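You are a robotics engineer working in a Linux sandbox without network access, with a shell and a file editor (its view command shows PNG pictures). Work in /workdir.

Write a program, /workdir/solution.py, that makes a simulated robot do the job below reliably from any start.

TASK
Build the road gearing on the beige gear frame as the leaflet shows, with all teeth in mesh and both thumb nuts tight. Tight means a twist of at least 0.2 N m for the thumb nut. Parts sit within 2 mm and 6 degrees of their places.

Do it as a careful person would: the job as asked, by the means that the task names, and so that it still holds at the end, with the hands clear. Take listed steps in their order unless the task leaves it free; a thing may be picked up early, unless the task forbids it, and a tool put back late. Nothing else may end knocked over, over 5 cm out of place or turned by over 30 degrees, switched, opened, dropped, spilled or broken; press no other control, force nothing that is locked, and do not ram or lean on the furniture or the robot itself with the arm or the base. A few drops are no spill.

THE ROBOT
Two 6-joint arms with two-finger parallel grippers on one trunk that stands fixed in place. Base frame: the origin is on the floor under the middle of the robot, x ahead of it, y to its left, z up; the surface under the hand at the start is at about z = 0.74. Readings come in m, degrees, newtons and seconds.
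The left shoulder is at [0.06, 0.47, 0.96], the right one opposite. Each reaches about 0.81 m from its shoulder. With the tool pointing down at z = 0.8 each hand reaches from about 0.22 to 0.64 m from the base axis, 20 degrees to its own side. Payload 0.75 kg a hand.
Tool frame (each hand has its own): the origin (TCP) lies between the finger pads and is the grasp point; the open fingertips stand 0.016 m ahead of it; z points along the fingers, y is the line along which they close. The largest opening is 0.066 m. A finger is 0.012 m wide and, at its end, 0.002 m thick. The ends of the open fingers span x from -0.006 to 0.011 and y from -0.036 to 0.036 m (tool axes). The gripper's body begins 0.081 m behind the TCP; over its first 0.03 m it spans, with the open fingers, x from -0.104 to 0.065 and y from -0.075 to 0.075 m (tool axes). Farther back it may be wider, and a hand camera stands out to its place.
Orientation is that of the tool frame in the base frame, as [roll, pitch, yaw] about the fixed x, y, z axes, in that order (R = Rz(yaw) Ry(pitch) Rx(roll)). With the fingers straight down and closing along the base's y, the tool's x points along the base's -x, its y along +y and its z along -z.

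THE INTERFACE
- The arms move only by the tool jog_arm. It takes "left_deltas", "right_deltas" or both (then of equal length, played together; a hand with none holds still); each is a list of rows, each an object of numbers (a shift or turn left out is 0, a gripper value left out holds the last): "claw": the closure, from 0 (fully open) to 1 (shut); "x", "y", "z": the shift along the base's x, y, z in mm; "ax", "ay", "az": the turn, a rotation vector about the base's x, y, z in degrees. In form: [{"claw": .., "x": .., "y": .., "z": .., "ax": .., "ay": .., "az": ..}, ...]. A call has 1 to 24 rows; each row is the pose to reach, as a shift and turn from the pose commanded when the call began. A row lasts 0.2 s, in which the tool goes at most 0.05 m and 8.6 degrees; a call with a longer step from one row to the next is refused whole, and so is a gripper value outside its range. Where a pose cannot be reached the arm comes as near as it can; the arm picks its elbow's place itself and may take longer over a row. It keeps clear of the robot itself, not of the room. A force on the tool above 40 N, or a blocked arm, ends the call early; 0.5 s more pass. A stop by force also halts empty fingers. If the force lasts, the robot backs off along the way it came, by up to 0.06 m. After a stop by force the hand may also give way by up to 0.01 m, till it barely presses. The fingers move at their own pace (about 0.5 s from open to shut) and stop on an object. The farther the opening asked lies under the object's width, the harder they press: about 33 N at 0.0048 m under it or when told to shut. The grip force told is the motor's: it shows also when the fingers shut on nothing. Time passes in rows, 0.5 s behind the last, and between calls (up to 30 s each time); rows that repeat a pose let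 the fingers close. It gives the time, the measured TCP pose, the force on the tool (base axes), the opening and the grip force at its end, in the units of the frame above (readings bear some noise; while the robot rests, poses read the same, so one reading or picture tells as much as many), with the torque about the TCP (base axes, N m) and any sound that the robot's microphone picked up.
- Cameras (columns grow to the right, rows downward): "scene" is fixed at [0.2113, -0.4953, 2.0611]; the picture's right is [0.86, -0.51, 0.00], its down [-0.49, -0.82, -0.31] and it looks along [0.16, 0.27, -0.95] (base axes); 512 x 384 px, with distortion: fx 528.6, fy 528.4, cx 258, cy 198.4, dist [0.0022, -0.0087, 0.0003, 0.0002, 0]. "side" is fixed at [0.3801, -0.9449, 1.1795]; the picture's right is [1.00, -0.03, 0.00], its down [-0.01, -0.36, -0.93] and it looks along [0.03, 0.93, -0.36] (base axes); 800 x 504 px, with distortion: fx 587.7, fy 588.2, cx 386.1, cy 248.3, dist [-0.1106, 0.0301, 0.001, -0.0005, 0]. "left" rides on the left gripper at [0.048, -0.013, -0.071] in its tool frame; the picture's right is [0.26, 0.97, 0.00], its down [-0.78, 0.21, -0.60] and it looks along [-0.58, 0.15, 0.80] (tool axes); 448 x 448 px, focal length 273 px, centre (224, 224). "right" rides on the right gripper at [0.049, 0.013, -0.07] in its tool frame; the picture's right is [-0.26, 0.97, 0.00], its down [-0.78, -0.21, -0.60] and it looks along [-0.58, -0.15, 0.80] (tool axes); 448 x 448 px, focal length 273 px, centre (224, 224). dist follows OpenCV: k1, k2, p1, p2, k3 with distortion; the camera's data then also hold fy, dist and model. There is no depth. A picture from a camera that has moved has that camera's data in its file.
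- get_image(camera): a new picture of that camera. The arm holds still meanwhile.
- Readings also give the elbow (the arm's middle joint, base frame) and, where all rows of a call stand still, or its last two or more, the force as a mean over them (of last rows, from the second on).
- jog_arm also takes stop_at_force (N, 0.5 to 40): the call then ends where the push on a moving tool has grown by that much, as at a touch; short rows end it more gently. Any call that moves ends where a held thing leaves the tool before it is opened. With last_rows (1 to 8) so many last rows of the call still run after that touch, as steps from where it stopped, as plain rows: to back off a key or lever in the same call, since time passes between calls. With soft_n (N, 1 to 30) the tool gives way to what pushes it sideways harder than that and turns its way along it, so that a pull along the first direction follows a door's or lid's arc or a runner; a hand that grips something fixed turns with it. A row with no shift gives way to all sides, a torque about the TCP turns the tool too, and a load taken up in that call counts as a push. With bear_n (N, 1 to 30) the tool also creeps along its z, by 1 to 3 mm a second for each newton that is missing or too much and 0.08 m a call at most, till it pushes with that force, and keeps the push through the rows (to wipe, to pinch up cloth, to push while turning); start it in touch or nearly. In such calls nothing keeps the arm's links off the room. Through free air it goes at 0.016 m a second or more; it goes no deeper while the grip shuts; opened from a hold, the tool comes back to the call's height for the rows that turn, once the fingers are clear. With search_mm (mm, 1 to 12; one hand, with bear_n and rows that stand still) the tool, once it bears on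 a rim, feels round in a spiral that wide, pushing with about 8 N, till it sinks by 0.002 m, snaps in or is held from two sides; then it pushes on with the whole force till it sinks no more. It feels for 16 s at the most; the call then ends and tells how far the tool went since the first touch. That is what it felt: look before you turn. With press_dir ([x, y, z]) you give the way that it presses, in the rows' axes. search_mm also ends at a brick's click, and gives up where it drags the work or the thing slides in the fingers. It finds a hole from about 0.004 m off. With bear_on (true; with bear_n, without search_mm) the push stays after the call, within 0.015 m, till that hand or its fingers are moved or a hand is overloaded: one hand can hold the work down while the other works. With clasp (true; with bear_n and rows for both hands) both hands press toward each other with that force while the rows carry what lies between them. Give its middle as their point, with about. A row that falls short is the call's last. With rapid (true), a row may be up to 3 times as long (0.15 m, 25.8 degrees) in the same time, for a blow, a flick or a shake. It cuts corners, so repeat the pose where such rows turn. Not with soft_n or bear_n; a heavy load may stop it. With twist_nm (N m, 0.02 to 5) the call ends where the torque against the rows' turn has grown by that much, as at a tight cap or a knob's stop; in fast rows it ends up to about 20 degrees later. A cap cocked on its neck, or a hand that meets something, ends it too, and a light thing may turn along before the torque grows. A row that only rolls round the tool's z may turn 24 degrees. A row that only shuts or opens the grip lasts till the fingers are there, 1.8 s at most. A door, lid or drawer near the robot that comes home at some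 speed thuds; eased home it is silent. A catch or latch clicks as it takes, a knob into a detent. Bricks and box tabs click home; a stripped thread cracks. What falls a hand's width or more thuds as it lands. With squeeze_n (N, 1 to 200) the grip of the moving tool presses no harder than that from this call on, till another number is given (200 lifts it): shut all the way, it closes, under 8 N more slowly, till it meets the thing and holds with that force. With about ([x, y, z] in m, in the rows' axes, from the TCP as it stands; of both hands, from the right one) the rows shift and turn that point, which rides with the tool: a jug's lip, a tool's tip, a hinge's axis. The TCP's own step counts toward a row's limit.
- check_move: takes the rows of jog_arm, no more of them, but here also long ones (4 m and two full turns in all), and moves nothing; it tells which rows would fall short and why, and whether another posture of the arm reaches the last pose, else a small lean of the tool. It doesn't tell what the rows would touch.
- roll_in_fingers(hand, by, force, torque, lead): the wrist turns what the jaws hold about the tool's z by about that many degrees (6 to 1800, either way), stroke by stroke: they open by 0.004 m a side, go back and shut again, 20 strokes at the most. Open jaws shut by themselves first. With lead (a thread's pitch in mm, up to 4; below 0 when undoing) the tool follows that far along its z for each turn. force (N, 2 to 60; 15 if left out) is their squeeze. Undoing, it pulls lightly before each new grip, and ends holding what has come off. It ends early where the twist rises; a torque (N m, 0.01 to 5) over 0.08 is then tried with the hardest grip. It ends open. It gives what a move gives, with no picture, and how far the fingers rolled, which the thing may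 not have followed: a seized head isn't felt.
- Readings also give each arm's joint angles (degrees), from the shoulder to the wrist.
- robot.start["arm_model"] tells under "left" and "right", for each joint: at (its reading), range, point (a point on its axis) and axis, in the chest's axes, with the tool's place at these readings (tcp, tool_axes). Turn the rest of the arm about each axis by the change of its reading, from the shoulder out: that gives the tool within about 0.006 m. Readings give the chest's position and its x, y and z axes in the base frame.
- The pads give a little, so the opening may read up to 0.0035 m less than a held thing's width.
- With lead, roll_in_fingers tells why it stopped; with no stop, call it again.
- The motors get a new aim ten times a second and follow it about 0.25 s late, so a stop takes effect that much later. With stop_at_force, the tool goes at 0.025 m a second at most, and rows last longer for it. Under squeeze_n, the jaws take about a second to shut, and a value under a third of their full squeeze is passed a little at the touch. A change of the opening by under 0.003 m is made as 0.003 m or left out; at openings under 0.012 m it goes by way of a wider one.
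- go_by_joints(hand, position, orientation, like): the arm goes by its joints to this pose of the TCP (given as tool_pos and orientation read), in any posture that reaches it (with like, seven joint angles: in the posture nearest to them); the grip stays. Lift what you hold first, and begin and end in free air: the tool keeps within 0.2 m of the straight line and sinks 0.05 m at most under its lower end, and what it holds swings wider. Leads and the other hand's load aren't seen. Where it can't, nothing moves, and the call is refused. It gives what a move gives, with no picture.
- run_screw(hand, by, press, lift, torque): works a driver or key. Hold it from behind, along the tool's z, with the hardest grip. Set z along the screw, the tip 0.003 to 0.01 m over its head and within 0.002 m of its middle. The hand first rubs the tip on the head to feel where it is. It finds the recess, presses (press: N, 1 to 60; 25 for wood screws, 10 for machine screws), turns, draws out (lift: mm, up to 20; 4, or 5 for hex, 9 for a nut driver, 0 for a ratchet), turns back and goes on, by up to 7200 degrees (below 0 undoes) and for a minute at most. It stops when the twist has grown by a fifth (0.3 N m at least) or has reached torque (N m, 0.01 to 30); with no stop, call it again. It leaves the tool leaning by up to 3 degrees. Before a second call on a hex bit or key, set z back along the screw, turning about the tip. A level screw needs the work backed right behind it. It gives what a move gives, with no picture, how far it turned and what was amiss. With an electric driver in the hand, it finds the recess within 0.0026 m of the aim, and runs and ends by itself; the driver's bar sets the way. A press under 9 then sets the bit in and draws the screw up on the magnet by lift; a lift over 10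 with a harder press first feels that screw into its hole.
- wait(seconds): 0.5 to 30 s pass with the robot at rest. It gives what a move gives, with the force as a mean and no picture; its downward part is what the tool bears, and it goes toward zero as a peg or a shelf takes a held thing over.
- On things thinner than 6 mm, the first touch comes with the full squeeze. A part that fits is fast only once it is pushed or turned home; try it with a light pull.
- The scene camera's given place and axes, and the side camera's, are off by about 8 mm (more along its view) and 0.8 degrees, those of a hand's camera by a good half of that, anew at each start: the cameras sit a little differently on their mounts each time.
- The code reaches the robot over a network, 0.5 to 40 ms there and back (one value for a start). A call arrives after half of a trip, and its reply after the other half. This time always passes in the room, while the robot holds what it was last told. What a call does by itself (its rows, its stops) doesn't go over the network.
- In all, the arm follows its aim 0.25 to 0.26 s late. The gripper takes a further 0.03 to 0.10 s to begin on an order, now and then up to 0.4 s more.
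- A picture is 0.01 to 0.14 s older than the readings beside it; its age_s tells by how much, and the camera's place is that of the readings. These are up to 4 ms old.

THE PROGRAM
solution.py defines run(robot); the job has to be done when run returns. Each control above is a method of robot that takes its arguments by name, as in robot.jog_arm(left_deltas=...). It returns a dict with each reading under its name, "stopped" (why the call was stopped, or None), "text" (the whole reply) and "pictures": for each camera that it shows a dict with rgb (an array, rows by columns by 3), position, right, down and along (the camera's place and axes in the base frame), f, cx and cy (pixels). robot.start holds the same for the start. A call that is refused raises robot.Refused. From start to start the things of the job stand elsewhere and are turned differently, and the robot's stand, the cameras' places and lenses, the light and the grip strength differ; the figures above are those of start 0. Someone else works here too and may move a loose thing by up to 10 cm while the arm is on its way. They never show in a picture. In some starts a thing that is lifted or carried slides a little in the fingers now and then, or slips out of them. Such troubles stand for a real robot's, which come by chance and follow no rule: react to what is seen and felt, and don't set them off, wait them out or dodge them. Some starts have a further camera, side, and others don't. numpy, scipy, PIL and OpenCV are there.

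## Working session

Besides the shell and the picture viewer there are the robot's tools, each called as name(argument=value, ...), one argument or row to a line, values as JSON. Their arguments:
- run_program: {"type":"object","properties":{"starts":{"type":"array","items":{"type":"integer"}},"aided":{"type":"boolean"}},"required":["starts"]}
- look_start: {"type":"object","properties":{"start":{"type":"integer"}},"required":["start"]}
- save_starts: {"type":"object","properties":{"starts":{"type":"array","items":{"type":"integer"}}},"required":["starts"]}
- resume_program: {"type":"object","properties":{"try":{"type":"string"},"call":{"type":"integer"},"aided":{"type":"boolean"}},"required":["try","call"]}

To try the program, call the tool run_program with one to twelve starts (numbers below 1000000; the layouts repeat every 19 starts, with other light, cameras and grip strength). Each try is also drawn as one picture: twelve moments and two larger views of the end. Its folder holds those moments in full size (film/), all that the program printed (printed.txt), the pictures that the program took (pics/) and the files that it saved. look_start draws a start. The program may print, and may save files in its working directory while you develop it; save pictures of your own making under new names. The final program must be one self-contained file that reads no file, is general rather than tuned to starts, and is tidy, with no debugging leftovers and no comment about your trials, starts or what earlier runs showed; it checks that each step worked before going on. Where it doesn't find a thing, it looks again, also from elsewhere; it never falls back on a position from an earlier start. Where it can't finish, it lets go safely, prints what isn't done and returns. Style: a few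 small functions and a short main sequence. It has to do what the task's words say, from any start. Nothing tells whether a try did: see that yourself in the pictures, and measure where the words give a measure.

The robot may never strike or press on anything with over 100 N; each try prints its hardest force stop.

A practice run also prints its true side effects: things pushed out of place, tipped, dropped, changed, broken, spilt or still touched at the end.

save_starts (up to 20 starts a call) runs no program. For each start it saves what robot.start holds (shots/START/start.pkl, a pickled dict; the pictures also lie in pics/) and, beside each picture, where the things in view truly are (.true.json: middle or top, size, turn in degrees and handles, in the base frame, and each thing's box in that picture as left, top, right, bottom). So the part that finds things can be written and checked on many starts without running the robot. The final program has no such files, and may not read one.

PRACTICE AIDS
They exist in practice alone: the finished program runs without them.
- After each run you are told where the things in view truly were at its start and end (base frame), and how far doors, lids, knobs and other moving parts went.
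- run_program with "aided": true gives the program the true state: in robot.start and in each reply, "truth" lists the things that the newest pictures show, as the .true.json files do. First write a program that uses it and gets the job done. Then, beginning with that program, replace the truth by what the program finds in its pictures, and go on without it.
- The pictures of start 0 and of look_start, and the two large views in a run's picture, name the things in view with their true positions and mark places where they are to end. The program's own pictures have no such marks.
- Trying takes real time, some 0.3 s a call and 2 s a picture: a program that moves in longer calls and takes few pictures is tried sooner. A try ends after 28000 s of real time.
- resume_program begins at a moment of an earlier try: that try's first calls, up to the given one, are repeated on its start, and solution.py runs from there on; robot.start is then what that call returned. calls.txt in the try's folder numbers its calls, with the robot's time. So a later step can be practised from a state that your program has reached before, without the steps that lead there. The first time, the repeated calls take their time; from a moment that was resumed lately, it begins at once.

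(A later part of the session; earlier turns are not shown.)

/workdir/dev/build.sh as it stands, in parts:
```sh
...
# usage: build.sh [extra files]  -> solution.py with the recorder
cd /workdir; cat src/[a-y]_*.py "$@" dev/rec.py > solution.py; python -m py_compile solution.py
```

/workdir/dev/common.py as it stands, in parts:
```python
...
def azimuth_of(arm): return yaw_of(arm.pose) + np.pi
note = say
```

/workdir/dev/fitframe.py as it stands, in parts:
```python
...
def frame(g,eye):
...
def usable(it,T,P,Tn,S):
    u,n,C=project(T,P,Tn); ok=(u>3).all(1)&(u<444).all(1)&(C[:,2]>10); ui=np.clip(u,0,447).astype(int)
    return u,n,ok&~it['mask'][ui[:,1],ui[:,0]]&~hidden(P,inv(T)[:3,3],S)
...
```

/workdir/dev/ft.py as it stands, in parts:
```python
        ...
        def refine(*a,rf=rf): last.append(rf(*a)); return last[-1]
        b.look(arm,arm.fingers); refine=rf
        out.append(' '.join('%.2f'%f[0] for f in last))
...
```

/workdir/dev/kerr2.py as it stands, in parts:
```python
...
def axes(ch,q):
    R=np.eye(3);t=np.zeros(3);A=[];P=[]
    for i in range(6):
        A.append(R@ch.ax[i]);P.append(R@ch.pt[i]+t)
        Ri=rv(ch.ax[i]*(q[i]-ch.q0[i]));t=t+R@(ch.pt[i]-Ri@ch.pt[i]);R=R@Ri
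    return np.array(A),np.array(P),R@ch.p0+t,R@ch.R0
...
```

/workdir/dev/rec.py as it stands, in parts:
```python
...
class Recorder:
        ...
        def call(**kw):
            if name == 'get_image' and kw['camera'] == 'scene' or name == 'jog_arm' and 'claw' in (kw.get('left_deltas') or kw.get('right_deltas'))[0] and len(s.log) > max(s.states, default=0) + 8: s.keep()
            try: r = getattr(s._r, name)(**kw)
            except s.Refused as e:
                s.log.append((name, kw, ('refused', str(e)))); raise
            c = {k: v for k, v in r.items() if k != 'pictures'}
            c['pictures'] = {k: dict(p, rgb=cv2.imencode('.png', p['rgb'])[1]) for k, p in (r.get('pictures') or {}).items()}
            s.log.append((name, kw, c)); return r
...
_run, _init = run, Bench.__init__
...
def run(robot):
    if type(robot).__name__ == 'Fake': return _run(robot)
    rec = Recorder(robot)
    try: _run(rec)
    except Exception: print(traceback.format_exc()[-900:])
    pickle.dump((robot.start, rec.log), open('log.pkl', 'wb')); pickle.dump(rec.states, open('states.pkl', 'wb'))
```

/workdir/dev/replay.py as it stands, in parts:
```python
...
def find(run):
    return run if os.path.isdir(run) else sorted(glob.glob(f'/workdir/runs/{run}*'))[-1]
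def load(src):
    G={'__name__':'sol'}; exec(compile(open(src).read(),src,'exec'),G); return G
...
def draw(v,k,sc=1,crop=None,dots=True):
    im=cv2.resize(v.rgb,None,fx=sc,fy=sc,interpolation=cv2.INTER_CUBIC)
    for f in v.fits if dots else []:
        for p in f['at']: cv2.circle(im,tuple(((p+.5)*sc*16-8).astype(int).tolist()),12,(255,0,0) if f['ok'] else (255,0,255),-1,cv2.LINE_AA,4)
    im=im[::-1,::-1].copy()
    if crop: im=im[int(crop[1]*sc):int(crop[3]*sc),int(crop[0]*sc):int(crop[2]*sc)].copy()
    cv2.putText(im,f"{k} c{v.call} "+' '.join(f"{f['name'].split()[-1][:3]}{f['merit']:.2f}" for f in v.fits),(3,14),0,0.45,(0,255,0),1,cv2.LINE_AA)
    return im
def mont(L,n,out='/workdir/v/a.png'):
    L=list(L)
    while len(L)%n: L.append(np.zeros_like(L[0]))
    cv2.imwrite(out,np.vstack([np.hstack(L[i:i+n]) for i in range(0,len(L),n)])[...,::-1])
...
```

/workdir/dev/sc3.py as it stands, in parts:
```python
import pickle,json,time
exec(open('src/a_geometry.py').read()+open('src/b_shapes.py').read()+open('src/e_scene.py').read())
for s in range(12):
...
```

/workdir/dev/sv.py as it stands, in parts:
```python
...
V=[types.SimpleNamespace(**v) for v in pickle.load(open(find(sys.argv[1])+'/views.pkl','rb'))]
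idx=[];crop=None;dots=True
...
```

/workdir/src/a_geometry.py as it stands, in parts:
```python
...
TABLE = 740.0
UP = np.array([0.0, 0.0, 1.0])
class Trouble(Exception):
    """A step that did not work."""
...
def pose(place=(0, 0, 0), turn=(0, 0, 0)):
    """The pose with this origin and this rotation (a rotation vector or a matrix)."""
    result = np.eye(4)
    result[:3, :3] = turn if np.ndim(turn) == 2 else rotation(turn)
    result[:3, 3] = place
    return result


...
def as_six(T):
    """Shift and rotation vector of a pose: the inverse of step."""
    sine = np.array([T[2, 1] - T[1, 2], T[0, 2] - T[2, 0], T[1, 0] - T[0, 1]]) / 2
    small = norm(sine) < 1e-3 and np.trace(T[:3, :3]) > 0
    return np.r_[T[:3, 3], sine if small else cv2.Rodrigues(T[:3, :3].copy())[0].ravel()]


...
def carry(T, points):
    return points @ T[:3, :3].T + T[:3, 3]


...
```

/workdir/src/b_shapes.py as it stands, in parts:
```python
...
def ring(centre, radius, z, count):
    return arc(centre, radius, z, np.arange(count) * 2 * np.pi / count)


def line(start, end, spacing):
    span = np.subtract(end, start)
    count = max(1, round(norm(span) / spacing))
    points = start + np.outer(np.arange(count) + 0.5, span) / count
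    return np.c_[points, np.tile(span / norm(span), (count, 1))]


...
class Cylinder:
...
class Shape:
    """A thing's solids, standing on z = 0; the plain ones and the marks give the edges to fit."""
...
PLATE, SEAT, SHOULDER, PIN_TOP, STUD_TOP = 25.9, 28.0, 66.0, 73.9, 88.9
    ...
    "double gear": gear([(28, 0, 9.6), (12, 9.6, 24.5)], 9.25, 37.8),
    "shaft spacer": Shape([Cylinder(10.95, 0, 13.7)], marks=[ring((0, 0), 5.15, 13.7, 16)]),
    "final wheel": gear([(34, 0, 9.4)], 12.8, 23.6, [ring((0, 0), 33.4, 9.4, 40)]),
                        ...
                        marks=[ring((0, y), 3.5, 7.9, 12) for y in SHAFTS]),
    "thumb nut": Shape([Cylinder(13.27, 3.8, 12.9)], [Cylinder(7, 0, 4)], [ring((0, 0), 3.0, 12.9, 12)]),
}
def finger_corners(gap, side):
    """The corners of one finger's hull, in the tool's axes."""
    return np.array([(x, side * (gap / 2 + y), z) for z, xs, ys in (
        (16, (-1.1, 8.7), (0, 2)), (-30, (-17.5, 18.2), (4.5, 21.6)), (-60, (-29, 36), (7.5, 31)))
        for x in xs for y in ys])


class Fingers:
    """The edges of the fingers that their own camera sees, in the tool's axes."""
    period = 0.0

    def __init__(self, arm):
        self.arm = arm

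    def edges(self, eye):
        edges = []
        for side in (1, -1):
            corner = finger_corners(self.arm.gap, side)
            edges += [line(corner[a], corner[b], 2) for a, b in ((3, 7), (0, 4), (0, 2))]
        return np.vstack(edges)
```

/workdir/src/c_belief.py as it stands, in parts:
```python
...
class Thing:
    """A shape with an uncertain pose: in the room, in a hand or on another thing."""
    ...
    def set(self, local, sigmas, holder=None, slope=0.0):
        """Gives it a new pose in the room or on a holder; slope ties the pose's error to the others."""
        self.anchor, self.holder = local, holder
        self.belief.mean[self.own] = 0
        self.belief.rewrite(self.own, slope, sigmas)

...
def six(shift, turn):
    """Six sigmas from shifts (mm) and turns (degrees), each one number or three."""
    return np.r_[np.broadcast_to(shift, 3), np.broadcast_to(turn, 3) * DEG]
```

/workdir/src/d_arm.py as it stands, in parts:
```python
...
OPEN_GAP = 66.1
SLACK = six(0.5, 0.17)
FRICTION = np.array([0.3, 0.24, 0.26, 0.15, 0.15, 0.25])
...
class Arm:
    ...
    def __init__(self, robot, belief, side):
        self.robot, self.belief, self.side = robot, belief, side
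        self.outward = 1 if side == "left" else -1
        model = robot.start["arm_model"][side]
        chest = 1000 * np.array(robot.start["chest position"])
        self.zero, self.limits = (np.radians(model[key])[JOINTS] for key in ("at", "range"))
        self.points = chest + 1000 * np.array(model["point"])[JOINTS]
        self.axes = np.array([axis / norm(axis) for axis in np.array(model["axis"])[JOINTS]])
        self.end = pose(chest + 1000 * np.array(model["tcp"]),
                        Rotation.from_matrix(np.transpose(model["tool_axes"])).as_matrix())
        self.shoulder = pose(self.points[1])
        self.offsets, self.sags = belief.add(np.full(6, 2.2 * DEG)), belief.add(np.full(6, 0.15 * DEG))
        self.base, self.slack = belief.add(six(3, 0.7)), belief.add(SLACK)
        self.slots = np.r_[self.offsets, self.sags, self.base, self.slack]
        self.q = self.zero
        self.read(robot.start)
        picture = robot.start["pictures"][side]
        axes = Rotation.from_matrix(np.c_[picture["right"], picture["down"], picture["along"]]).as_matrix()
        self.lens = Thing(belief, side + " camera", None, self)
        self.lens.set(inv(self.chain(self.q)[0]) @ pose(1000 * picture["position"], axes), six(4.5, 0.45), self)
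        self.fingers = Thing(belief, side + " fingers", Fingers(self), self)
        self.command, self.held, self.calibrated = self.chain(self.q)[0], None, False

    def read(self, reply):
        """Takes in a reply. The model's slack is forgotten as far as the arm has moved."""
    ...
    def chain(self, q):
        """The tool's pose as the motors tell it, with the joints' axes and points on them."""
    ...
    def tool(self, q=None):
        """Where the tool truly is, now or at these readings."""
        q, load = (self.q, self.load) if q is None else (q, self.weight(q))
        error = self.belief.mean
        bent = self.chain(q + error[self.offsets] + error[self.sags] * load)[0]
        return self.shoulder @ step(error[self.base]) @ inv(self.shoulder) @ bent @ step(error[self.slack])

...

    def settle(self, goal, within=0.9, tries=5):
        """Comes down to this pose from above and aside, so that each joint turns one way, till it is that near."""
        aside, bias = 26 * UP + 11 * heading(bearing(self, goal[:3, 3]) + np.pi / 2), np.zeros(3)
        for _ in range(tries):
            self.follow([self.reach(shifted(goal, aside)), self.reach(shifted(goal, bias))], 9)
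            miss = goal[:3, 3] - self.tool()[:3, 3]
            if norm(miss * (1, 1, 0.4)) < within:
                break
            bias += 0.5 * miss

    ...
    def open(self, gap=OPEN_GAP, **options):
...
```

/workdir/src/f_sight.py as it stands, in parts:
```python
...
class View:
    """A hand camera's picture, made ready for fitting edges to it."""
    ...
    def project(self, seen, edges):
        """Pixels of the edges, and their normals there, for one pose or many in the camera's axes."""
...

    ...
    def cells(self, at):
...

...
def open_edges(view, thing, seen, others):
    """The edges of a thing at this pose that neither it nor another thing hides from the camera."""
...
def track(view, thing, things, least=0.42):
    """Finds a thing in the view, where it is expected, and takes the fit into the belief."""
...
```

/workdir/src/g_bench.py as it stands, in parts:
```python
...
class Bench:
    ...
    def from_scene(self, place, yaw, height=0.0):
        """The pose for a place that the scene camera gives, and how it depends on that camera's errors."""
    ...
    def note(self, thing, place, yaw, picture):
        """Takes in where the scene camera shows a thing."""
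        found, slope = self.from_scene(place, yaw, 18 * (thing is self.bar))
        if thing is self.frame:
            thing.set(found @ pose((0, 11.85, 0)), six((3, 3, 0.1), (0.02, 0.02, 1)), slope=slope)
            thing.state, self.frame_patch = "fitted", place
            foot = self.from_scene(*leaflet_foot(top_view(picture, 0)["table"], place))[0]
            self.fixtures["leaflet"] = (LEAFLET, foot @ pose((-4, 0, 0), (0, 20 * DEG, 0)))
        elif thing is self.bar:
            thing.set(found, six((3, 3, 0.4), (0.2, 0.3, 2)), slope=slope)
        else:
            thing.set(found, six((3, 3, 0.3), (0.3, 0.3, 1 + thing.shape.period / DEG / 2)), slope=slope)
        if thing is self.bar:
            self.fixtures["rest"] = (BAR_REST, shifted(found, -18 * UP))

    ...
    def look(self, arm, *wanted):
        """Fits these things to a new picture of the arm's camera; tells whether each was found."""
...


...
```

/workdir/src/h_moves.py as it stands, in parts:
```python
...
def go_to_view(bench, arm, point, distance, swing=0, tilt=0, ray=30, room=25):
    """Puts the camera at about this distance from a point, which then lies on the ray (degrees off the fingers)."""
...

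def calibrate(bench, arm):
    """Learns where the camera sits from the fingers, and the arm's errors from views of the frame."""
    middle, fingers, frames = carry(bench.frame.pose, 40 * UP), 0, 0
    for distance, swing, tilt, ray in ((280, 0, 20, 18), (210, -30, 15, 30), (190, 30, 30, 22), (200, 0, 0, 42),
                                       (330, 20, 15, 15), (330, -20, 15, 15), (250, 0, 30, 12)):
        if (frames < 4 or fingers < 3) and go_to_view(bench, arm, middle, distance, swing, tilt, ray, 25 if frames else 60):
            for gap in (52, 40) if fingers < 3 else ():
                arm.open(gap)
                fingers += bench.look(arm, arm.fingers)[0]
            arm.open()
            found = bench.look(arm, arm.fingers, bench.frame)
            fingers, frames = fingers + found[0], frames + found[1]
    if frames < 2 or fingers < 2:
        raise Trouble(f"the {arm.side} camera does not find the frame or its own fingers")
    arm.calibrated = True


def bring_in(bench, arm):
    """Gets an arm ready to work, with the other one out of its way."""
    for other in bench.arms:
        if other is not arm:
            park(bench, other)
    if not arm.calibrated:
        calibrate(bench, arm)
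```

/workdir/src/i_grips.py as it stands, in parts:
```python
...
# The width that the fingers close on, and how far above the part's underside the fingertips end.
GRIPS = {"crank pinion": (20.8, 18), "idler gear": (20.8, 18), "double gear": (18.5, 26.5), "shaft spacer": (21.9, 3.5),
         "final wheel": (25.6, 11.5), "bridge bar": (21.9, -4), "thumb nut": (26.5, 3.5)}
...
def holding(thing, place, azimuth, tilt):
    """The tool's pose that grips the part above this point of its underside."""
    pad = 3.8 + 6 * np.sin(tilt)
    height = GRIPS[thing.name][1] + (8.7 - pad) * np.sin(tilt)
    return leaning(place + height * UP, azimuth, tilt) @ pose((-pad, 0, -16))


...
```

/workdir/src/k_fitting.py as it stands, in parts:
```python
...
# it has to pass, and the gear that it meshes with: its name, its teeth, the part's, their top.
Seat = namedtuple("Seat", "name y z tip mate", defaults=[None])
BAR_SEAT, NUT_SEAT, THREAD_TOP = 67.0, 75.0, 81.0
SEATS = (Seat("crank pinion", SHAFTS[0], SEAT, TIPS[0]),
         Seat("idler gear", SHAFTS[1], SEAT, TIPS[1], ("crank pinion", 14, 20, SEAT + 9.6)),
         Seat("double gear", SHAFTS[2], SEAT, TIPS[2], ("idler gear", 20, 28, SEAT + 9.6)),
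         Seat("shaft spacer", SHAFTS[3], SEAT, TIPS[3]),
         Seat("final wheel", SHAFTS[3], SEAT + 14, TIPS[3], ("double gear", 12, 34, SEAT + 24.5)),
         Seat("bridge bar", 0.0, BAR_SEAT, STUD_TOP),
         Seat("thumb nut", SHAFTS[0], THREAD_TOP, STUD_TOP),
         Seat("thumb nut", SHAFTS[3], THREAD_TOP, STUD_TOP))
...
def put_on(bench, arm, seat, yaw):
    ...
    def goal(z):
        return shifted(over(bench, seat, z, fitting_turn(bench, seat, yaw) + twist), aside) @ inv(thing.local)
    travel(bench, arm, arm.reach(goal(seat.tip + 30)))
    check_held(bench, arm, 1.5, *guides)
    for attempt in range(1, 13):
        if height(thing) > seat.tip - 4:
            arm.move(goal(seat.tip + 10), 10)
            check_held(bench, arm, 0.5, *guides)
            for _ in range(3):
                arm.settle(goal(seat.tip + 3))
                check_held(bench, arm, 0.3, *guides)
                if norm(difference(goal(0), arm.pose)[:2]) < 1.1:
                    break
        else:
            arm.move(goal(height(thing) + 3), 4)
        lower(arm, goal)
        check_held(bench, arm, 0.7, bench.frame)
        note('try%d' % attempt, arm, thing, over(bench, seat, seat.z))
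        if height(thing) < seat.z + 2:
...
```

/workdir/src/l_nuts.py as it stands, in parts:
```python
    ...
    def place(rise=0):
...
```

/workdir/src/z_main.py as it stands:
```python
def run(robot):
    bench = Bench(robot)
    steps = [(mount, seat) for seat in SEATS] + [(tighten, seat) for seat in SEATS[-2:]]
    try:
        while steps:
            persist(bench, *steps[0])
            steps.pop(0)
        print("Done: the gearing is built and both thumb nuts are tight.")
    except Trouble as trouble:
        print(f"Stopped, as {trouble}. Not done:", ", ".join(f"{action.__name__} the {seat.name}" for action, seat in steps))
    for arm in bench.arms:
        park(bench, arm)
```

View /workdir/v/a.png

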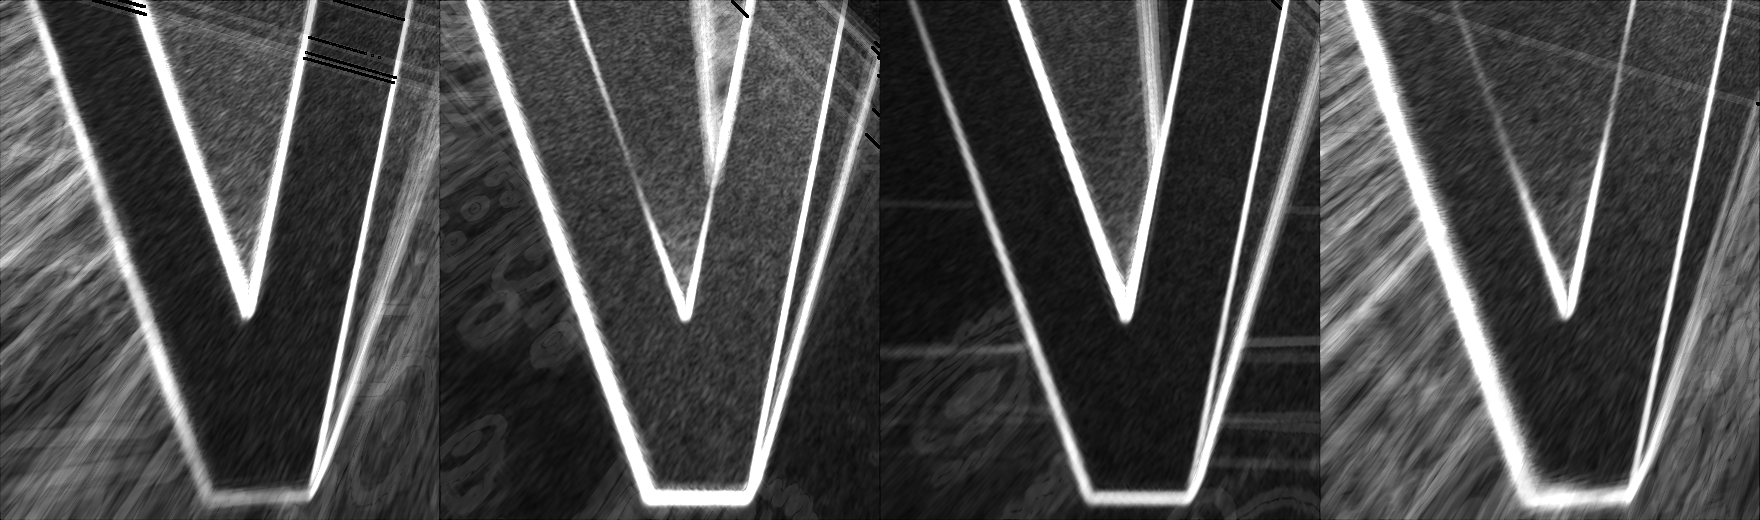

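```bash
cd /workdir && python - <<'E'
def sub(p,a,b,n=1):
    s=open(p).read(); assert a in s,(p,a); open(p,'w').write(s.replace(a,b))
p='src/b_shapes.py'; s=open(p).read()
s=s[:s.index('class Fingers:')]+'''def finger_shape(gap):
    """The edges of the fingers and of their windows that the hand's camera sees, in the tool's axes."""
    marks = []
    for side in (1, -1):
        corner = finger_corners(gap, side)
        apex, *ends = [(x, side * (gap / 2 + y), z) for x, y, z in ((2.6, 1.8, -2.2), (-7.2, 4.5, -30), (8.3, 4.5, -30))]
        marks += [line(corner[a], corner[b], 2) for a, b in ((3, 7), (0, 4), (0, 2))] + [line(apex, end, 2) for end in ends]
    return Shape(marks=marks)


'''
s=s.replace('Shape([Cylinder(10.95, 0, 13.7)]','Shape([Cylinder(10.95, 0, 13.7, spacing=1.5)]').replace('Shape([Cylinder(13.27, 3.8, 12.9)]','Shape([Cylinder(13.27, 3.8, 12.9, spacing=2)]')
s=s.replace("ring((0, 0), 5.15, 13.7, 16)","ring((0, 0), 5.15, 13.7, 22)")
open(p,'w').write(s)
sub('src/d_arm.py','''        self.lens = Thing(belief, side + " camera", None, self)
        self.lens.set(inv(self.chain(self.q)[0]) @ pose(1000 * picture["position"], axes), six(4.5, 0.45), self)
        self.fingers = Thing(belief, side + " fingers", Fingers(self), self)
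''','''        self.lens, self.fingers = Thing(belief, "camera", None, self), Thing(belief, "fingers", None, self)
        self.mount = inv(self.chain(self.q)[0]) @ pose(1000 * picture["position"], axes)
        self.lens.set(self.mount, MOUNTING, self)
''')
sub('src/d_arm.py','SLACK = six(0.5, 0.17)','SLACK, MOUNTING = six(0.5, 0.17), six(4.5, 0.45)')
p='src/h_moves.py'; s=open(p).read()
s=s[:s.index('def calibrate')]+'''def find_camera(arm):
    """Learns where the camera sits from its views of the fingers at three openings; tells whether these agree."""
    arm.lens.set(arm.mount, MOUNTING, arm)
    for gap in (40, 53, OPEN_GAP):
        arm.open(gap)
        arm.fingers.shape = finger_shape(arm.gap)
        if not track(View(arm), arm.fingers, [], 0.66):
            return False
    return True


def calibrate(bench, arm):
    """Learns the camera's place on the hand, and then the arm's errors from views of the frame."""
    middle, placed, fits = carry(bench.frame.pose, 40 * UP), False, 0
    for distance, swing, tilt, ray in 2 * ((280, 0, 20, 18), (210, -30, 15, 30), (190, 30, 30, 22), (200, 0, 0, 42),
                                           (330, 20, 15, 15), (330, -20, 15, 15), (250, 0, 30, 12)):
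        if fits < 4 and go_to_view(bench, arm, middle, distance, swing, tilt, ray, 25 if fits else 60):
            placed = placed or find_camera(arm)
            fits += placed and bench.look(arm, bench.frame)[0]
    if fits < 4:
        raise Trouble(f"the {arm.side} camera does not find the frame or its own fingers")
    arm.calibrated = True


'''+s[s.index('def bring_in'):]
open(p,'w').write(s)
sub('dev/ft.py',"b.look(arm,arm.fingers)","arm.fingers.shape=finger_shape(arm.gap); b.look(arm,arm.fingers)")
E
python dev/ft.py
```

```text
0 0.80 0.80 0.80 0.80 0.80 0.80 | 0.86 0.86 0.86 0.86 0.86 0.86
1 0.81 0.81 0.81 0.81 0.81 0.81 | 0.82 0.82 0.82 0.82 0.82 0.82
2 0.80 0.80 0.80 0.80 0.80 0.80 | 0.84 0.83 0.83 0.83 0.83 0.84
3 0.80 0.80 0.80 0.80 0.80 0.80 | 0.84 0.84 0.84 0.84 0.84 0.84
4 0.82 0.82 0.82 0.82 0.82 0.82 | 0.87 0.87 0.87 0.87 0.87 0.88
5 0.81 0.81 0.81 0.81 0.81 0.81 | 0.84 0.84 0.84 0.84 0.84 0.84
6 0.84 0.84 0.84 0.84 0.84 0.84 | 0.88 0.88 0.88 0.87 0.88 0.88
7 0.85 0.85 0.85 0.85 0.85 0.85 | 0.85 0.85 0.85 0.85 0.85 0.85
8 0.79 0.79 0.79 0.79 0.79 0.79 | 0.83 0.83 0.83 0.83 0.83 0.83
9 0.80 0.80 0.80 0.80 0.80 0.80 | 0.77 0.77 0.77 0.77 0.77 0.77
10 0.87 0.87 0.87 0.87 0.87 0.87 | 0.78 0.78 0.78 0.77 0.78 0.78
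11 0.86 0.86 0.86 0.86 0.86 0.86 | 0.79 0.79 0.79 0.79 0.79 0.79
12 0.87 0.87 0.87 0.86 0.87 0.86 | 0.87 0.87 0.87 0.87 0.87 0.87
13 0.86 0.86 0.86 0.86 0.86 0.86 | 0.84 0.84 0.84 0.84 0.84 0.84
14 0.80 0.80 0.80 0.80 0.80 0.80 | 0.70 0.70 0.70 0.70 0.70 0.70
15 0.81 0.81 0.81 0.81 0.81 0.81 | 0.90 0.90 0.90 0.90 0.90 0.90
16 0.82 0.82 0.82 0.82 0.82 0.82 | 0.89 0.89 0.89 0.89 0.89 0.89
17 0.75 0.75 0.75 0.75 0.75 0.75 | 0.79 0.79 0.79 0.79 0.79 0.79
18 0.84 0.84 0.84 0.84 0.84 0.84 | 0.84 0.84 0.84 0.84 0.84 0.40
023_start1 0.82 0.80 0.84 0.84 0.86 0.87 0.85 0.79
023_start3 0.69 0.69 0.72 0.77 0.78 0.75 0.81 0.81
023_start4 0.83 0.78 0.83 0.81 0.85 0.89 0.90 0.87
023_start8 0.79 0.80 0.77 0.76 0.80 0.79 0.82
```

```bash
cd /workdir && python - <<'E'
def sub(p,a,b):
    s=open(p).read(); assert a in s,(p,a); open(p,'w').write(s.replace(a,b))
sub('src/h_moves.py','[], 0.66','[], 0.58')
sub('src/i_grips.py','(18.5, 26.5)','(18.5, 28)')
sub('src/i_grips.py','''    height = GRIPS[thing.name][1] + (8.7 - pad) * np.sin(tilt)
''','''    height = max(GRIPS[thing.name][1], TABLE + 1.5 - place[2]) + (8.7 - pad) * np.sin(tilt)
''')
sub('src/g_bench.py','''        found, slope = self.from_scene(place, yaw, 18 * (thing is self.bar))
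''','''        raised = thing is self.bar and ("rest" not in self.fixtures or norm(self.from_scene(place, yaw)[0][:2, 3] - self.fixtures["rest"][1][:2, 3]) < 15)
        found, slope = self.from_scene(place, yaw, 18 * raised)
''')
sub('src/g_bench.py','''        if thing is self.bar:
            self.fixtures''','''        if raised:
            self.fixtures''')
sub('src/k_fitting.py','''            for _ in range(3):
                arm.settle(goal(seat.tip + 3))
''','''            for _ in range(2):
                arm.settle(goal(seat.tip + 3), seat.aim)
''')
sub('src/k_fitting.py','< 1.1:','< seat.aim + 0.3:')
sub('src/k_fitting.py','"name y z tip mate", defaults=[None]','"name y z tip mate aim", defaults=[None, 1.5]')
sub('src/k_fitting.py','BAR_SEAT, STUD_TOP)','BAR_SEAT, STUD_TOP, aim=0.9)')
sub('src/k_fitting.py','THREAD_TOP, STUD_TOP)','THREAD_TOP, STUD_TOP, aim=0.9)')
sub('src/d_arm.py','within=0.9, tries=5','within, tries=4')
s=open('dev/rec.py').read()
s=s.replace("def run(robot):\n","""_views, _track, _refine, _last, _vinit = [], track, refine, [], View.__init__
def _vinit2(s, arm):
    _vinit(s, arm); s.rec = dict(call=len(arm.robot.log), side=arm.side, gap=arm.gap, tool=arm.tool(), lens=arm.lens.local, fits=[]); _views.append(s.rec)
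View.__init__ = _vinit2
def refine(*a):
    _last.append(_refine(*a)); return _last[-1]
def track(view, thing, things, *a):
    before = inv(view.arm.lens.pose) @ thing.pose; del _last[:]
    others = [(o.shape, inv(o.pose) @ thing.pose) for o in things]
    ok = _track(view, thing, things, *a); f = max(_last, key=lambda r: r[0]) if _last else (0, before)
    at = view.project(f[1], open_edges(view, thing, f[1], others))[0]
    view.rec['fits'].append(dict(name=thing.name, ok=ok, merit=f[0], at=np.float32(at[view.usable[view.cells(at)]]), shift=as_six(inv(before) @ f[1]), pose=thing.pose))
    return ok
def run(robot):
""",1).replace("    if type(robot).__name__ == 'Fake': return _run(robot)\n","")
s+="    pickle.dump(_views, open('views.pkl', 'wb'))\n"
open('dev/rec.py','w').write(s)
open('dev/sv.py','w').write('''"""sv.py RUN scale ncols [crop=x0,y0,x1,y1] [plain] call...: draws the fits of these picture calls; sv.py RUN t a b: lists them"""
import sys; sys.path.insert(0,'/workdir/dev')
from replay import *
import types
run=find(sys.argv[1]); V={v['call']:types.SimpleNamespace(**v) for v in pickle.load(open(run+'/views.pkl','rb'))}
if sys.argv[2] in 'tf':
    for c,v in V.items():
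        if int(sys.argv[3])<=c<=int(sys.argv[4]) and (sys.argv[2]=='t' or not all(f['ok'] for f in v.fits)): print(c,v.side[0],' | '.join(f"{f['name'].split()[-1][:4]}{'' if f['ok'] else ' FAIL'} {f['merit']:.2f} n{len(f['at'])} d{np.linalg.norm(f['shift'][:3]):.1f}/{np.degrees(np.linalg.norm(f['shift'][3:])):.1f}" for f in v.fits))
    sys.exit()
L=pickle.load(open(run+'/log.pkl','rb'))[1]; idx=[];crop=None;dots=True
for s in sys.argv[4:]:
    if s.startswith('crop='): crop=list(map(int,s[5:].split(',')))
    elif s=='plain': dots=False
    elif '-' in s: a,b=map(int,s.split('-')); idx+=[c for c in V if a<=c<=b]
    else: idx.append(int(s))
for c in idx: V[c].rgb=cv2.imdecode(L[c-1][2]['pictures'][V[c].side]['rgb'],1)
mont([draw(V[k],'',float(sys.argv[2]),crop,dots) for k in idx],int(sys.argv[3]))
''')
s=open('src/z_main.py').read().replace(" + [(tighten, seat) for seat in SEATS[-2:]]","")
open('dev/x12.py','w').write(s)
s=open('dev/common.py').read()
s=s.replace("note = say","""import builtins
_lines = []
def print(*a):
    line = ' '.join(map(str, a)); n = len(Recorder.bench.robot.log) if Recorder.bench else 0
    open('notes.txt', 'a').write(f'c{n} {line}\\n')
    if line.startswith(('Try', 'Stop', 'Done', 'Trace', '!', '  File')) or line.startswith('try') and line[3] != '1' or LOUD: builtins.print(f'c{n}', line[:900])
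LOUD = False
note = say""")
open('dev/common.py','w').write(s)
E
sed -i 's/except Exception: print(traceback.format_exc()\[-900:\])/except Exception: print("! " + traceback.format_exc()[-800:])/' dev/rec.py; dev/build.sh dev/common.py dev/x12.py; rm -f dev/all?.pkl dev/frame1.pkl; df -h /workdir | tail -1
```

```text
/dev/vda        252G  2.5G   79G   4% /
```

run_program(
  starts=[0,2,3,5,6,7,9,10,11,13,14,15],
  aided=true,
)

```text
start 0: the program ran to its end; ended at 454 s after 318 calls; force stops 0; side effects: none; picture: runs/029_start0/film.png
truly, at the start (base frame, m): crank pinion middle [0.449, -0.031, 0.759], turned -155.0 degrees; idler gear middle [0.514, 0.079, 0.759], turned -172.0 degrees; double gear middle [0.394, 0.151, 0.759], turned 166.0 degrees; shaft spacer middle [0.5, -0.332, 0.747], turned 101.0 degrees; final wheel middle [0.401, -0.364, 0.752], turned -38.0 degrees; bridge bar middle [0.364, -0.158, 0.762], turned -82.0 degrees; thumb nut middle [0.644, -0.405, 0.747], turned -86.0 degrees; thumb nut middle [0.455, -0.244, 0.747], turned 88.0 degrees; bar rest middle [0.364, -0.158, 0.749], turned -82.0 degrees
truly, at the end (base frame, m): crank pinion middle [0.606, -0.057, 0.787], turned 150.0 degrees; idler gear middle [0.606, -0.1, 0.787], turned 165.0 degrees; double gear middle [0.606, -0.16, 0.787], turned 119.0 degrees; shaft spacer middle [0.606, -0.218, 0.775], turned 124.0 degrees; final wheel middle [0.606, -0.218, 0.794], turned -74.0 degrees; bridge bar middle [0.606, -0.138, 0.811], turned -90.0 degrees; thumb nut middle [0.606, -0.057, 0.827], turned -85.0 degrees; thumb nut middle [0.606, -0.218, 0.827], turned 83.0 degrees
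c316 Done: the gearing is built and both thumb nuts are tight.

start 2: the program ran to its end; ended at 603 s after 408 calls; force stops 0; side effects: none; picture: runs/029_start2/film.png
truly, at the start (base frame, m): crank pinion middle [0.431, 0.231, 0.759], turned -162.0 degrees; idler gear middle [0.548, 0.197, 0.759], turned -38.0 degrees; double gear middle [0.358, 0.127, 0.759], turned 122.0 degrees; shaft spacer middle [0.443, -0.12, 0.747], turned -116.0 degrees; final wheel middle [0.345, -0.258, 0.752], turned -65.0 degrees; bridge bar middle [0.32, -0.032, 0.762], turned -108.0 degrees; thumb nut middle [0.444, -0.268, 0.747], turned -111.0 degrees; thumb nut middle [0.463, 0.068, 0.747], turned 135.0 degrees; bar rest middle [0.32, -0.032, 0.749], turned -108.0 degrees; leaflet middle [0.726, -0.095, 0.873], turned -95.0 degrees
truly, at the end (base frame, m): crank pinion middle [0.556, 0.042, 0.787], turned 147.0 degrees; idler gear middle [0.556, 0.0, 0.787], turned -103.0 degrees; double gear middle [0.556, -0.06, 0.787], turned 80.0 degrees; shaft spacer middle [0.556, -0.118, 0.775], turned -63.0 degrees; final wheel middle [0.556, -0.118, 0.794], turned -17.0 degrees; bridge bar middle [0.556, -0.037, 0.811], turned -90.0 degrees; thumb nut middle [0.556, -0.118, 0.821], turned 124.0 degrees; thumb nut middle [0.556, 0.043, 0.827], turned 125.0 degrees; valve spindle middle [0.577, 0.528, 0.765], turned -90.0 degrees; spindle rest middle [0.576, 0.525, 0.753], turned -90.0 degrees
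c84 Trying again: the left arm cannot reach where it has to
c197 Trying again: the shaft spacer is no longer where it was
c372 Trying again: the right arm was stopped: stopped in row 9 (right hand): the held thing left the tool; the commanded pose is now the measured one
c406 Done: the gearing is built and both thumb nuts are tight.

start 3: the program ran to its end; ended at 550 s after 376 calls; force stops 0; side effects: none; picture: runs/029_start3/film.png
truly, at the start (base frame, m): crank pinion middle [0.362, 0.307, 0.759], turned 3.0 degrees; idler gear middle [0.526, 0.163, 0.759], turned -2.0 degrees; double gear middle [0.466, 0.302, 0.759], turned 166.0 degrees; shaft spacer middle [0.414, -0.228, 0.747], turned -133.0 degrees; final wheel middle [0.514, -0.26, 0.752], turned 3.0 degrees; bridge bar middle [0.284, -0.154, 0.762], turned -97.0 degrees; thumb nut middle [0.399, 0.198, 0.747], turned -100.0 degrees; thumb nut middle [0.367, 0.108, 0.747], turned -54.0 degrees; bar rest middle [0.284, -0.154, 0.749], turned -97.0 degrees; valve spindle middle [0.527, 0.528, 0.765], turned -90.0 degrees; leaflet middle [0.734, -0.06, 0.873], turned -88.0 degrees
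truly, at the end (base frame, m): crank pinion middle [0.506, 0.043, 0.787], turned -63.0 degrees; idler gear middle [0.506, 0.0, 0.787], turned -62.0 degrees; double gear middle [0.506, -0.061, 0.787], turned 49.0 degrees; shaft spacer middle [0.506, -0.118, 0.775], turned -99.0 degrees; final wheel middle [0.506, -0.118, 0.794], turned 15.0 degrees; bridge bar middle [0.507, -0.037, 0.811], turned -90.0 degrees; thumb nut middle [0.506, -0.119, 0.827], turned -140.0 degrees; thumb nut middle [0.506, 0.043, 0.827], turned -77.0 degrees; valve spindle middle [0.527, 0.528, 0.765], turned -90.0 degrees; spindle rest middle [0.526, 0.525, 0.753], turned -90.0 degrees
c138 try2   0.6,-1.0,-0.1 r-0.3,0.1 F-15,17,13 M0.06 g18.6 T 506,-61,28 y49 t0
c243 Trying again: the bridge bar is no longer where it was
c373 Done: the gearing is built and both thumb nuts are tight.

start 5: the program ran to its end; ended at 489 s after 312 calls; force stops 0; side effects: none; picture: runs/029_start5/film.png
truly, at the start (base frame, m): crank pinion middle [0.418, -0.114, 0.759], turned 102.0 degrees; idler gear middle [0.359, 0.071, 0.759], turned -149.0 degrees; double gear middle [0.397, 0.189, 0.759], turned 143.0 degrees; shaft spacer middle [0.466, -0.308, 0.747], turned 0.0 degrees; final wheel middle [0.34, -0.351, 0.752], turned -21.0 degrees; bridge bar middle [0.305, -0.16, 0.762], turned -82.0 degrees; thumb nut middle [0.437, -0.002, 0.747], turned 6.0 degrees; thumb nut middle [0.459, -0.35, 0.747], turned 85.0 degrees; bar rest middle [0.305, -0.16, 0.749], turned -82.0 degrees
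truly, at the end (base frame, m): crank pinion middle [0.556, -0.057, 0.787], turned 142.0 degrees; idler gear middle [0.556, -0.1, 0.787], turned -171.0 degrees; double gear middle [0.556, -0.161, 0.787], turned 102.0 degrees; shaft spacer middle [0.556, -0.219, 0.775], turned 5.0 degrees; final wheel middle [0.556, -0.219, 0.794], turned 38.0 degrees; bridge bar middle [0.305, -0.16, 0.762], turned -82.0 degrees; thumb nut middle [0.437, -0.002, 0.747], turned 6.0 degrees; thumb nut middle [0.459, -0.35, 0.747], turned 85.0 degrees
c267 Trying again: the bridge bar is no longer where it was
c278 Trying again: the bridge bar is no longer where it was
c288 Trying again: the bridge bar is no longer where it was
c298 Trying again: the bridge bar is no longer where it was
c308 Trying again: the bridge bar is no longer where it was
c309 Stopped, as it failed five times. Not done: mount the bridge bar, mount the thumb nut, mount the thumb nut

start 6: the program ran to its end; ended at 545 s after 374 calls; force stops 0; side effects: none; picture: runs/029_start6/film.png
truly, at the start (base frame, m): crank pinion middle [0.348, 0.162, 0.759], turned -43.0 degrees; idler gear middle [0.408, 0.345, 0.759], turned -5.0 degrees; double gear middle [0.456, 0.194, 0.759], turned 118.0 degrees; shaft spacer middle [0.341, -0.237, 0.747], turned 44.0 degrees; final wheel middle [0.455, -0.037, 0.752], turned 154.0 degrees; bridge bar middle [0.332, 0.019, 0.762], turned -70.0 degrees; thumb nut middle [0.394, -0.208, 0.747], turned -14.0 degrees; thumb nut middle [0.534, -0.187, 0.747], turned -68.0 degrees; bar rest middle [0.332, 0.019, 0.749], turned -70.0 degrees
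truly, at the end (base frame, m): crank pinion middle [0.556, 0.092, 0.787], turned -63.0 degrees; idler gear middle [0.556, 0.049, 0.787], turned 10.0 degrees; double gear middle [0.556, -0.011, 0.787], turned 166.0 degrees; shaft spacer middle [0.556, -0.068, 0.775], turned 12.0 degrees; final wheel middle [0.556, -0.069, 0.794], turned 164.0 degrees; bridge bar middle [0.556, 0.012, 0.811], turned -90.0 degrees; thumb nut middle [0.556, 0.093, 0.827], turned 63.0 degrees; thumb nut middle [0.556, -0.069, 0.827], turned -42.0 degrees; valve spindle middle [0.577, 0.578, 0.765], turned -90.0 degrees; spindle rest middle [0.576, 0.575, 0.753], turned -90.0 degrees
c64 Trying again: the idler gear is no longer where it was
c371 Done: the gearing is built and both thumb nuts are tight.

start 7: the program ran to its end; ended at 488 s after 341 calls; force stops 0; side effects: none; picture: runs/029_start7/film.png
truly, at the start (base frame, m): crank pinion middle [0.456, 0.009, 0.759], turned -155.0 degrees; idler gear middle [0.518, 0.242, 0.759], turned 62.0 degrees; double gear middle [0.316, 0.262, 0.759], turned 178.0 degrees; shaft spacer middle [0.576, -0.233, 0.747], turned 107.0 degrees; final wheel middle [0.343, -0.21, 0.752], turned -44.0 degrees; bridge bar middle [0.34, 0.042, 0.762], turned -113.0 degrees; thumb nut middle [0.482, -0.174, 0.747], turned 4.0 degrees; thumb nut middle [0.378, -0.089, 0.747], turned 5.0 degrees; bar rest middle [0.34, 0.042, 0.749], turned -113.0 degrees
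truly, at the end (base frame, m): crank pinion middle [0.556, 0.092, 0.787], turned -143.0 degrees; idler gear middle [0.556, 0.049, 0.787], turned 100.0 degrees; double gear middle [0.556, -0.011, 0.787], turned -104.0 degrees; shaft spacer middle [0.556, -0.068, 0.775], turned 150.0 degrees; final wheel middle [0.556, -0.068, 0.794], turned 15.0 degrees; bridge bar middle [0.557, 0.011, 0.811], turned -90.0 degrees; thumb nut middle [0.556, -0.069, 0.827], turned 8.0 degrees; thumb nut middle [0.556, 0.093, 0.827], turned 27.0 degrees; valve spindle middle [0.577, 0.578, 0.765], turned -90.0 degrees; spindle rest middle [0.576, 0.575, 0.753], turned -90.0 degrees
c338 Done: the gearing is built and both thumb nuts are tight.

start 9: the program ran to its end; ended at 504 s after 358 calls; force stops 0; side effects: none; picture: runs/029_start9/film.png
truly, at the start (base frame, m): crank pinion middle [0.497, -0.21, 0.759], turned -126.0 degrees; idler gear middle [0.506, 0.279, 0.759], turned -90.0 degrees; double gear middle [0.308, 0.362, 0.759], turned 103.0 degrees; shaft spacer middle [0.402, -0.04, 0.747], turned -62.0 degrees; final wheel middle [0.318, -0.209, 0.752], turned -83.0 degrees; bridge bar middle [0.297, 0.022, 0.762], turned -108.0 degrees; thumb nut middle [0.285, 0.224, 0.747], turned 145.0 degrees; thumb nut middle [0.607, -0.265, 0.747], turned 8.0 degrees; bar rest middle [0.297, 0.022, 0.749], turned -108.0 degrees
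truly, at the end (base frame, m): crank pinion middle [0.506, 0.093, 0.787], turned -82.0 degrees; idler gear middle [0.506, 0.05, 0.787], turned -140.0 degrees; double gear middle [0.506, -0.011, 0.787], turned 170.0 degrees; shaft spacer middle [0.506, -0.068, 0.775], turned -40.0 degrees; final wheel middle [0.506, -0.068, 0.794], turned -113.0 degrees; bridge bar middle [0.507, 0.012, 0.811], turned -90.0 degrees; thumb nut middle [0.506, 0.093, 0.827], turned -163.0 degrees; thumb nut middle [0.506, -0.068, 0.827], turned 29.0 degrees; valve spindle middle [0.527, 0.578, 0.765], turned -90.0 degrees; spindle rest middle [0.526, 0.575, 0.753], turned -90.0 degrees
c355 Done: the gearing is built and both thumb nuts are tight.

start 10: the program ran to its end; ended at 645 s after 406 calls; force stops 0; side effects: none; picture: runs/029_start10/film.png
truly, at the start (base frame, m): crank pinion middle [0.652, 0.24, 0.759], turned -77.0 degrees; idler gear middle [0.508, 0.324, 0.759], turned 176.0 degrees; double gear middle [0.402, 0.21, 0.759], turned 90.0 degrees; shaft spacer middle [0.467, 0.015, 0.747], turned -80.0 degrees; final wheel middle [0.4, -0.234, 0.752], turned -176.0 degrees; bridge bar middle [0.301, -0.077, 0.762], turned -94.0 degrees; thumb nut middle [0.384, 0.035, 0.747], turned 27.0 degrees; thumb nut middle [0.416, -0.062, 0.747], turned 65.0 degrees; bar rest middle [0.301, -0.077, 0.749], turned -94.0 degrees
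truly, at the end (base frame, m): crank pinion middle [0.556, 0.092, 0.787], turned -77.0 degrees; idler gear middle [0.556, 0.05, 0.787], turned 162.0 degrees; double gear middle [0.556, -0.011, 0.787], turned 162.0 degrees; shaft spacer middle [0.556, -0.068, 0.775], turned -47.0 degrees; final wheel middle [0.556, -0.069, 0.794], turned 143.0 degrees; bridge bar middle [0.557, 0.011, 0.811], turned -90.0 degrees; thumb nut middle [0.556, 0.092, 0.827], turned 43.0 degrees; thumb nut middle [0.556, -0.069, 0.827], turned 53.0 degrees; valve spindle middle [0.577, 0.578, 0.765], turned -90.0 degrees; spindle rest middle [0.576, 0.575, 0.753], turned -90.0 degrees
c67 Trying again: the idler gear is no longer where it was
c251 Trying again: the bridge bar is no longer where it was
c262 Trying again: the bridge bar is no longer where it was
c273 Trying again: the bridge bar is no longer where it was
c284 Trying again: the bridge bar is no longer where it was
c403 Done: the gearing is built and both thumb nuts are tight.

start 11: the program ran to its end; ended at 485 s after 341 calls; force stops 0; side effects: none; picture: runs/029_start11/film.png
truly, at the start (base frame, m): crank pinion middle [0.342, 0.096, 0.759], turned -2.0 degrees; idler gear middle [0.414, -0.114, 0.759], turned 93.0 degrees; double gear middle [0.393, 0.25, 0.759], turned 10.0 degrees; shaft spacer middle [0.4, -0.188, 0.747], turned -139.0 degrees; final wheel middle [0.296, -0.259, 0.752], turned -41.0 degrees; bridge bar middle [0.284, -0.051, 0.762], turned -81.0 degrees; thumb nut middle [0.422, 0.048, 0.747], turned -58.0 degrees; thumb nut middle [0.503, -0.24, 0.747], turned 169.0 degrees; bar rest middle [0.284, -0.051, 0.749], turned -81.0 degrees
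truly, at the end (base frame, m): crank pinion middle [0.506, 0.042, 0.787], turned 21.0 degrees; idler gear middle [0.506, 0.0, 0.787], turned 130.0 degrees; double gear middle [0.506, -0.061, 0.787], turned -89.0 degrees; shaft spacer middle [0.506, -0.118, 0.775], turned -111.0 degrees; final wheel middle [0.506, -0.118, 0.794], turned -41.0 degrees; bridge bar middle [0.507, -0.038, 0.811], turned -90.0 degrees; thumb nut middle [0.506, 0.043, 0.827], turned -80.0 degrees; thumb nut middle [0.506, -0.118, 0.827], turned -178.0 degrees; valve spindle middle [0.527, 0.528, 0.765], turned -90.0 degrees; spindle rest middle [0.526, 0.525, 0.753], turned -90.0 degrees
c339 Done: the gearing is built and both thumb nuts are tight.

start 13: the program ran to its end; ended at 622 s after 424 calls; force stops 0; side effects: none; picture: runs/029_start13/film.png
truly, at the start (base frame, m): crank pinion middle [0.445, 0.021, 0.759], turned -174.0 degrees; idler gear middle [0.466, 0.293, 0.759], turned 154.0 degrees; double gear middle [0.34, 0.233, 0.759], turned -139.0 degrees; shaft spacer middle [0.449, 0.136, 0.747], turned 100.0 degrees; final wheel middle [0.457, -0.203, 0.752], turned 120.0 degrees; bridge bar middle [0.337, -0.046, 0.762], turned -102.0 degrees; thumb nut middle [0.609, 0.182, 0.747], turned 14.0 degrees; thumb nut middle [0.518, 0.2, 0.747], turned -155.0 degrees; bar rest middle [0.337, -0.046, 0.749], turned -102.0 degrees
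truly, at the end (base frame, m): crank pinion middle [0.556, 0.093, 0.787], turned -163.0 degrees; idler gear middle [0.556, 0.05, 0.787], turned 152.0 degrees; double gear middle [0.556, -0.011, 0.787], turned -66.0 degrees; shaft spacer middle [0.556, -0.068, 0.775], turned 103.0 degrees; final wheel middle [0.556, -0.068, 0.794], turned 163.0 degrees; bridge bar middle [0.557, 0.011, 0.811], turned -90.0 degrees; thumb nut middle [0.556, -0.069, 0.827], turned -23.0 degrees; thumb nut middle [0.556, 0.093, 0.827], turned -161.0 degrees; valve spindle middle [0.577, 0.578, 0.765], turned -90.0 degrees; spindle rest middle [0.576, 0.575, 0.753], turned -90.0 degrees
c116 Trying again: the left arm was stopped: stopped in row 5 (left hand): the held thing left the tool; the commanded pose is now the measured one
c421 Done: the gearing is built and both thumb nuts are tight.

start 14: the program ran to its end; ended at 503 s after 328 calls; force stops 0; side effects: none; picture: runs/029_start14/film.png
truly, at the start (base frame, m): crank pinion middle [0.569, 0.16, 0.761], turned 14.0 degrees; idler gear middle [0.479, 0.011, 0.759], turned 171.0 degrees; double gear middle [0.426, 0.29, 0.759], turned 133.0 degrees; shaft spacer middle [0.381, -0.271, 0.747], turned -112.0 degrees; final wheel middle [0.433, -0.113, 0.752], turned 10.0 degrees; bridge bar middle [0.32, -0.113, 0.762], turned -107.0 degrees; thumb nut middle [0.318, 0.144, 0.747], turned -15.0 degrees; thumb nut middle [0.456, -0.197, 0.747], turned 165.0 degrees; bar rest middle [0.32, -0.113, 0.749], turned -107.0 degrees
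truly, at the end (base frame, m): crank pinion middle [0.556, 0.092, 0.787], turned 10.0 degrees; idler gear middle [0.556, 0.05, 0.787], turned 102.0 degrees; double gear middle [0.556, -0.011, 0.787], turned 34.0 degrees; shaft spacer middle [0.556, -0.068, 0.775], turned -148.0 degrees; final wheel middle [0.556, -0.069, 0.794], turned 0.0 degrees; bridge bar middle [0.549, 0.011, 0.822], turned -85.0 degrees; thumb nut middle [0.318, 0.144, 0.747], turned -15.0 degrees; thumb nut middle [0.456, -0.197, 0.747], turned 165.0 degrees; leaflet middle [0.775, -0.025, 0.873], turned -106.0 degrees; bar rest middle [0.32, -0.113, 0.749], turned -107.0 degrees; valve spindle middle [0.577, 0.578, 0.765], turned -90.0 degrees; cylinder oiler middle [0.696, 0.56, 0.759], turned -90.0 degrees; spindle rest middle [0.576, 0.575, 0.753], turned -90.0 degrees
c25 Trying again: the crank pinion is no longer where it was
c36 Trying again: the crank pinion is no longer where it was
c47 Trying again: the crank pinion is no longer where it was
c232 Trying again: the final wheel is no longer where it was
c315 try2   2.9,2.6,7.4 r4.0,0.1 F-10,11,12 M0.47 g21.8 T 556,11,67 y-91 t1
c320 try3   4.8,2.5,7.4 r-1.0,0.7 F-10,12,11 M0.15 g21.8 T 556,11,67 y-90 t1
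c325 Trying again: the bridge bar is not to be seen in the fingers
c327 Stopped, as the left arm was stopped: stopped in row 6 (left hand): the arm was blocked; the commanded pose is now the measured one. Not done: mount the bridge bar, mount the thumb nut, mount the thumb nut
c328 ! Traceback (most recent call last):
  File "solution.py", line 1385, in run
    try: _run(rec)
         ~~~~^^^^^
  File "solution.py", line 1342, in run
    park(bench, arm)
    ~~~~^^^^^^^^^^^^
  File "solution.py", line 880, in park
    travel(bench, arm, goal)
    ~~~~~~^^^^^^^^^^^^^^^^^^
  File "solution.py", line 866, in travel
    arm.follow(best[1] + [goal])
    ~~~~~~~~~~^^^^^^^^^^^^^^^^^^
  File "solution.py", line 469, in follow
    self.jog(commands, **options)
    ~~~~~~~~^^^^^^^^^^^^^^^^^^^^^
  File "solution.py", line 453, in jog
    raise Trouble(f"the {self.side} arm was stopped: {self.reply['stopped']}")
<run_path>.Trouble: the left arm was stopped: stopped in row 5 (left hand): the held thing left the tool; the commanded pose is now the measured one

start 15: the program ran to its end; ended at 503 s after 346 calls; force stops 0; side effects: none; picture: runs/029_start15/film.png
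truly, at the start (base frame, m): crank pinion middle [0.427, 0.035, 0.759], turned 111.0 degrees; idler gear middle [0.526, 0.193, 0.759], turned 32.0 degrees; double gear middle [0.344, 0.2, 0.759], turned 27.0 degrees; shaft spacer middle [0.384, -0.03, 0.747], turned -81.0 degrees; final wheel middle [0.383, -0.267, 0.752], turned -165.0 degrees; bridge bar middle [0.292, -0.001, 0.762], turned -101.0 degrees; thumb nut middle [0.565, -0.277, 0.747], turned 118.0 degrees; thumb nut middle [0.423, -0.088, 0.747], turned -161.0 degrees; bar rest middle [0.292, -0.001, 0.749], turned -101.0 degrees; leaflet middle [0.742, -0.045, 0.873], turned -91.0 degrees
truly, at the end (base frame, m): crank pinion middle [0.506, 0.043, 0.787], turned 86.0 degrees; idler gear middle [0.506, 0.0, 0.787], turned -42.0 degrees; double gear middle [0.506, -0.061, 0.787], turned 101.0 degrees; shaft spacer middle [0.506, -0.118, 0.775], turned -67.0 degrees; final wheel middle [0.506, -0.118, 0.794], turned -131.0 degrees; bridge bar middle [0.506, -0.038, 0.811], turned -90.0 degrees; thumb nut middle [0.506, 0.043, 0.827], turned 175.0 degrees; thumb nut middle [0.506, -0.118, 0.827], turned -135.0 degrees; valve spindle middle [0.527, 0.528, 0.765], turned -90.0 degrees; spindle rest middle [0.526, 0.525, 0.753], turned -90.0 degrees
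c107 Trying again: the double gear is not where the scene camera showed it
c344 Done: the gearing is built and both thumb nuts are tight.
```

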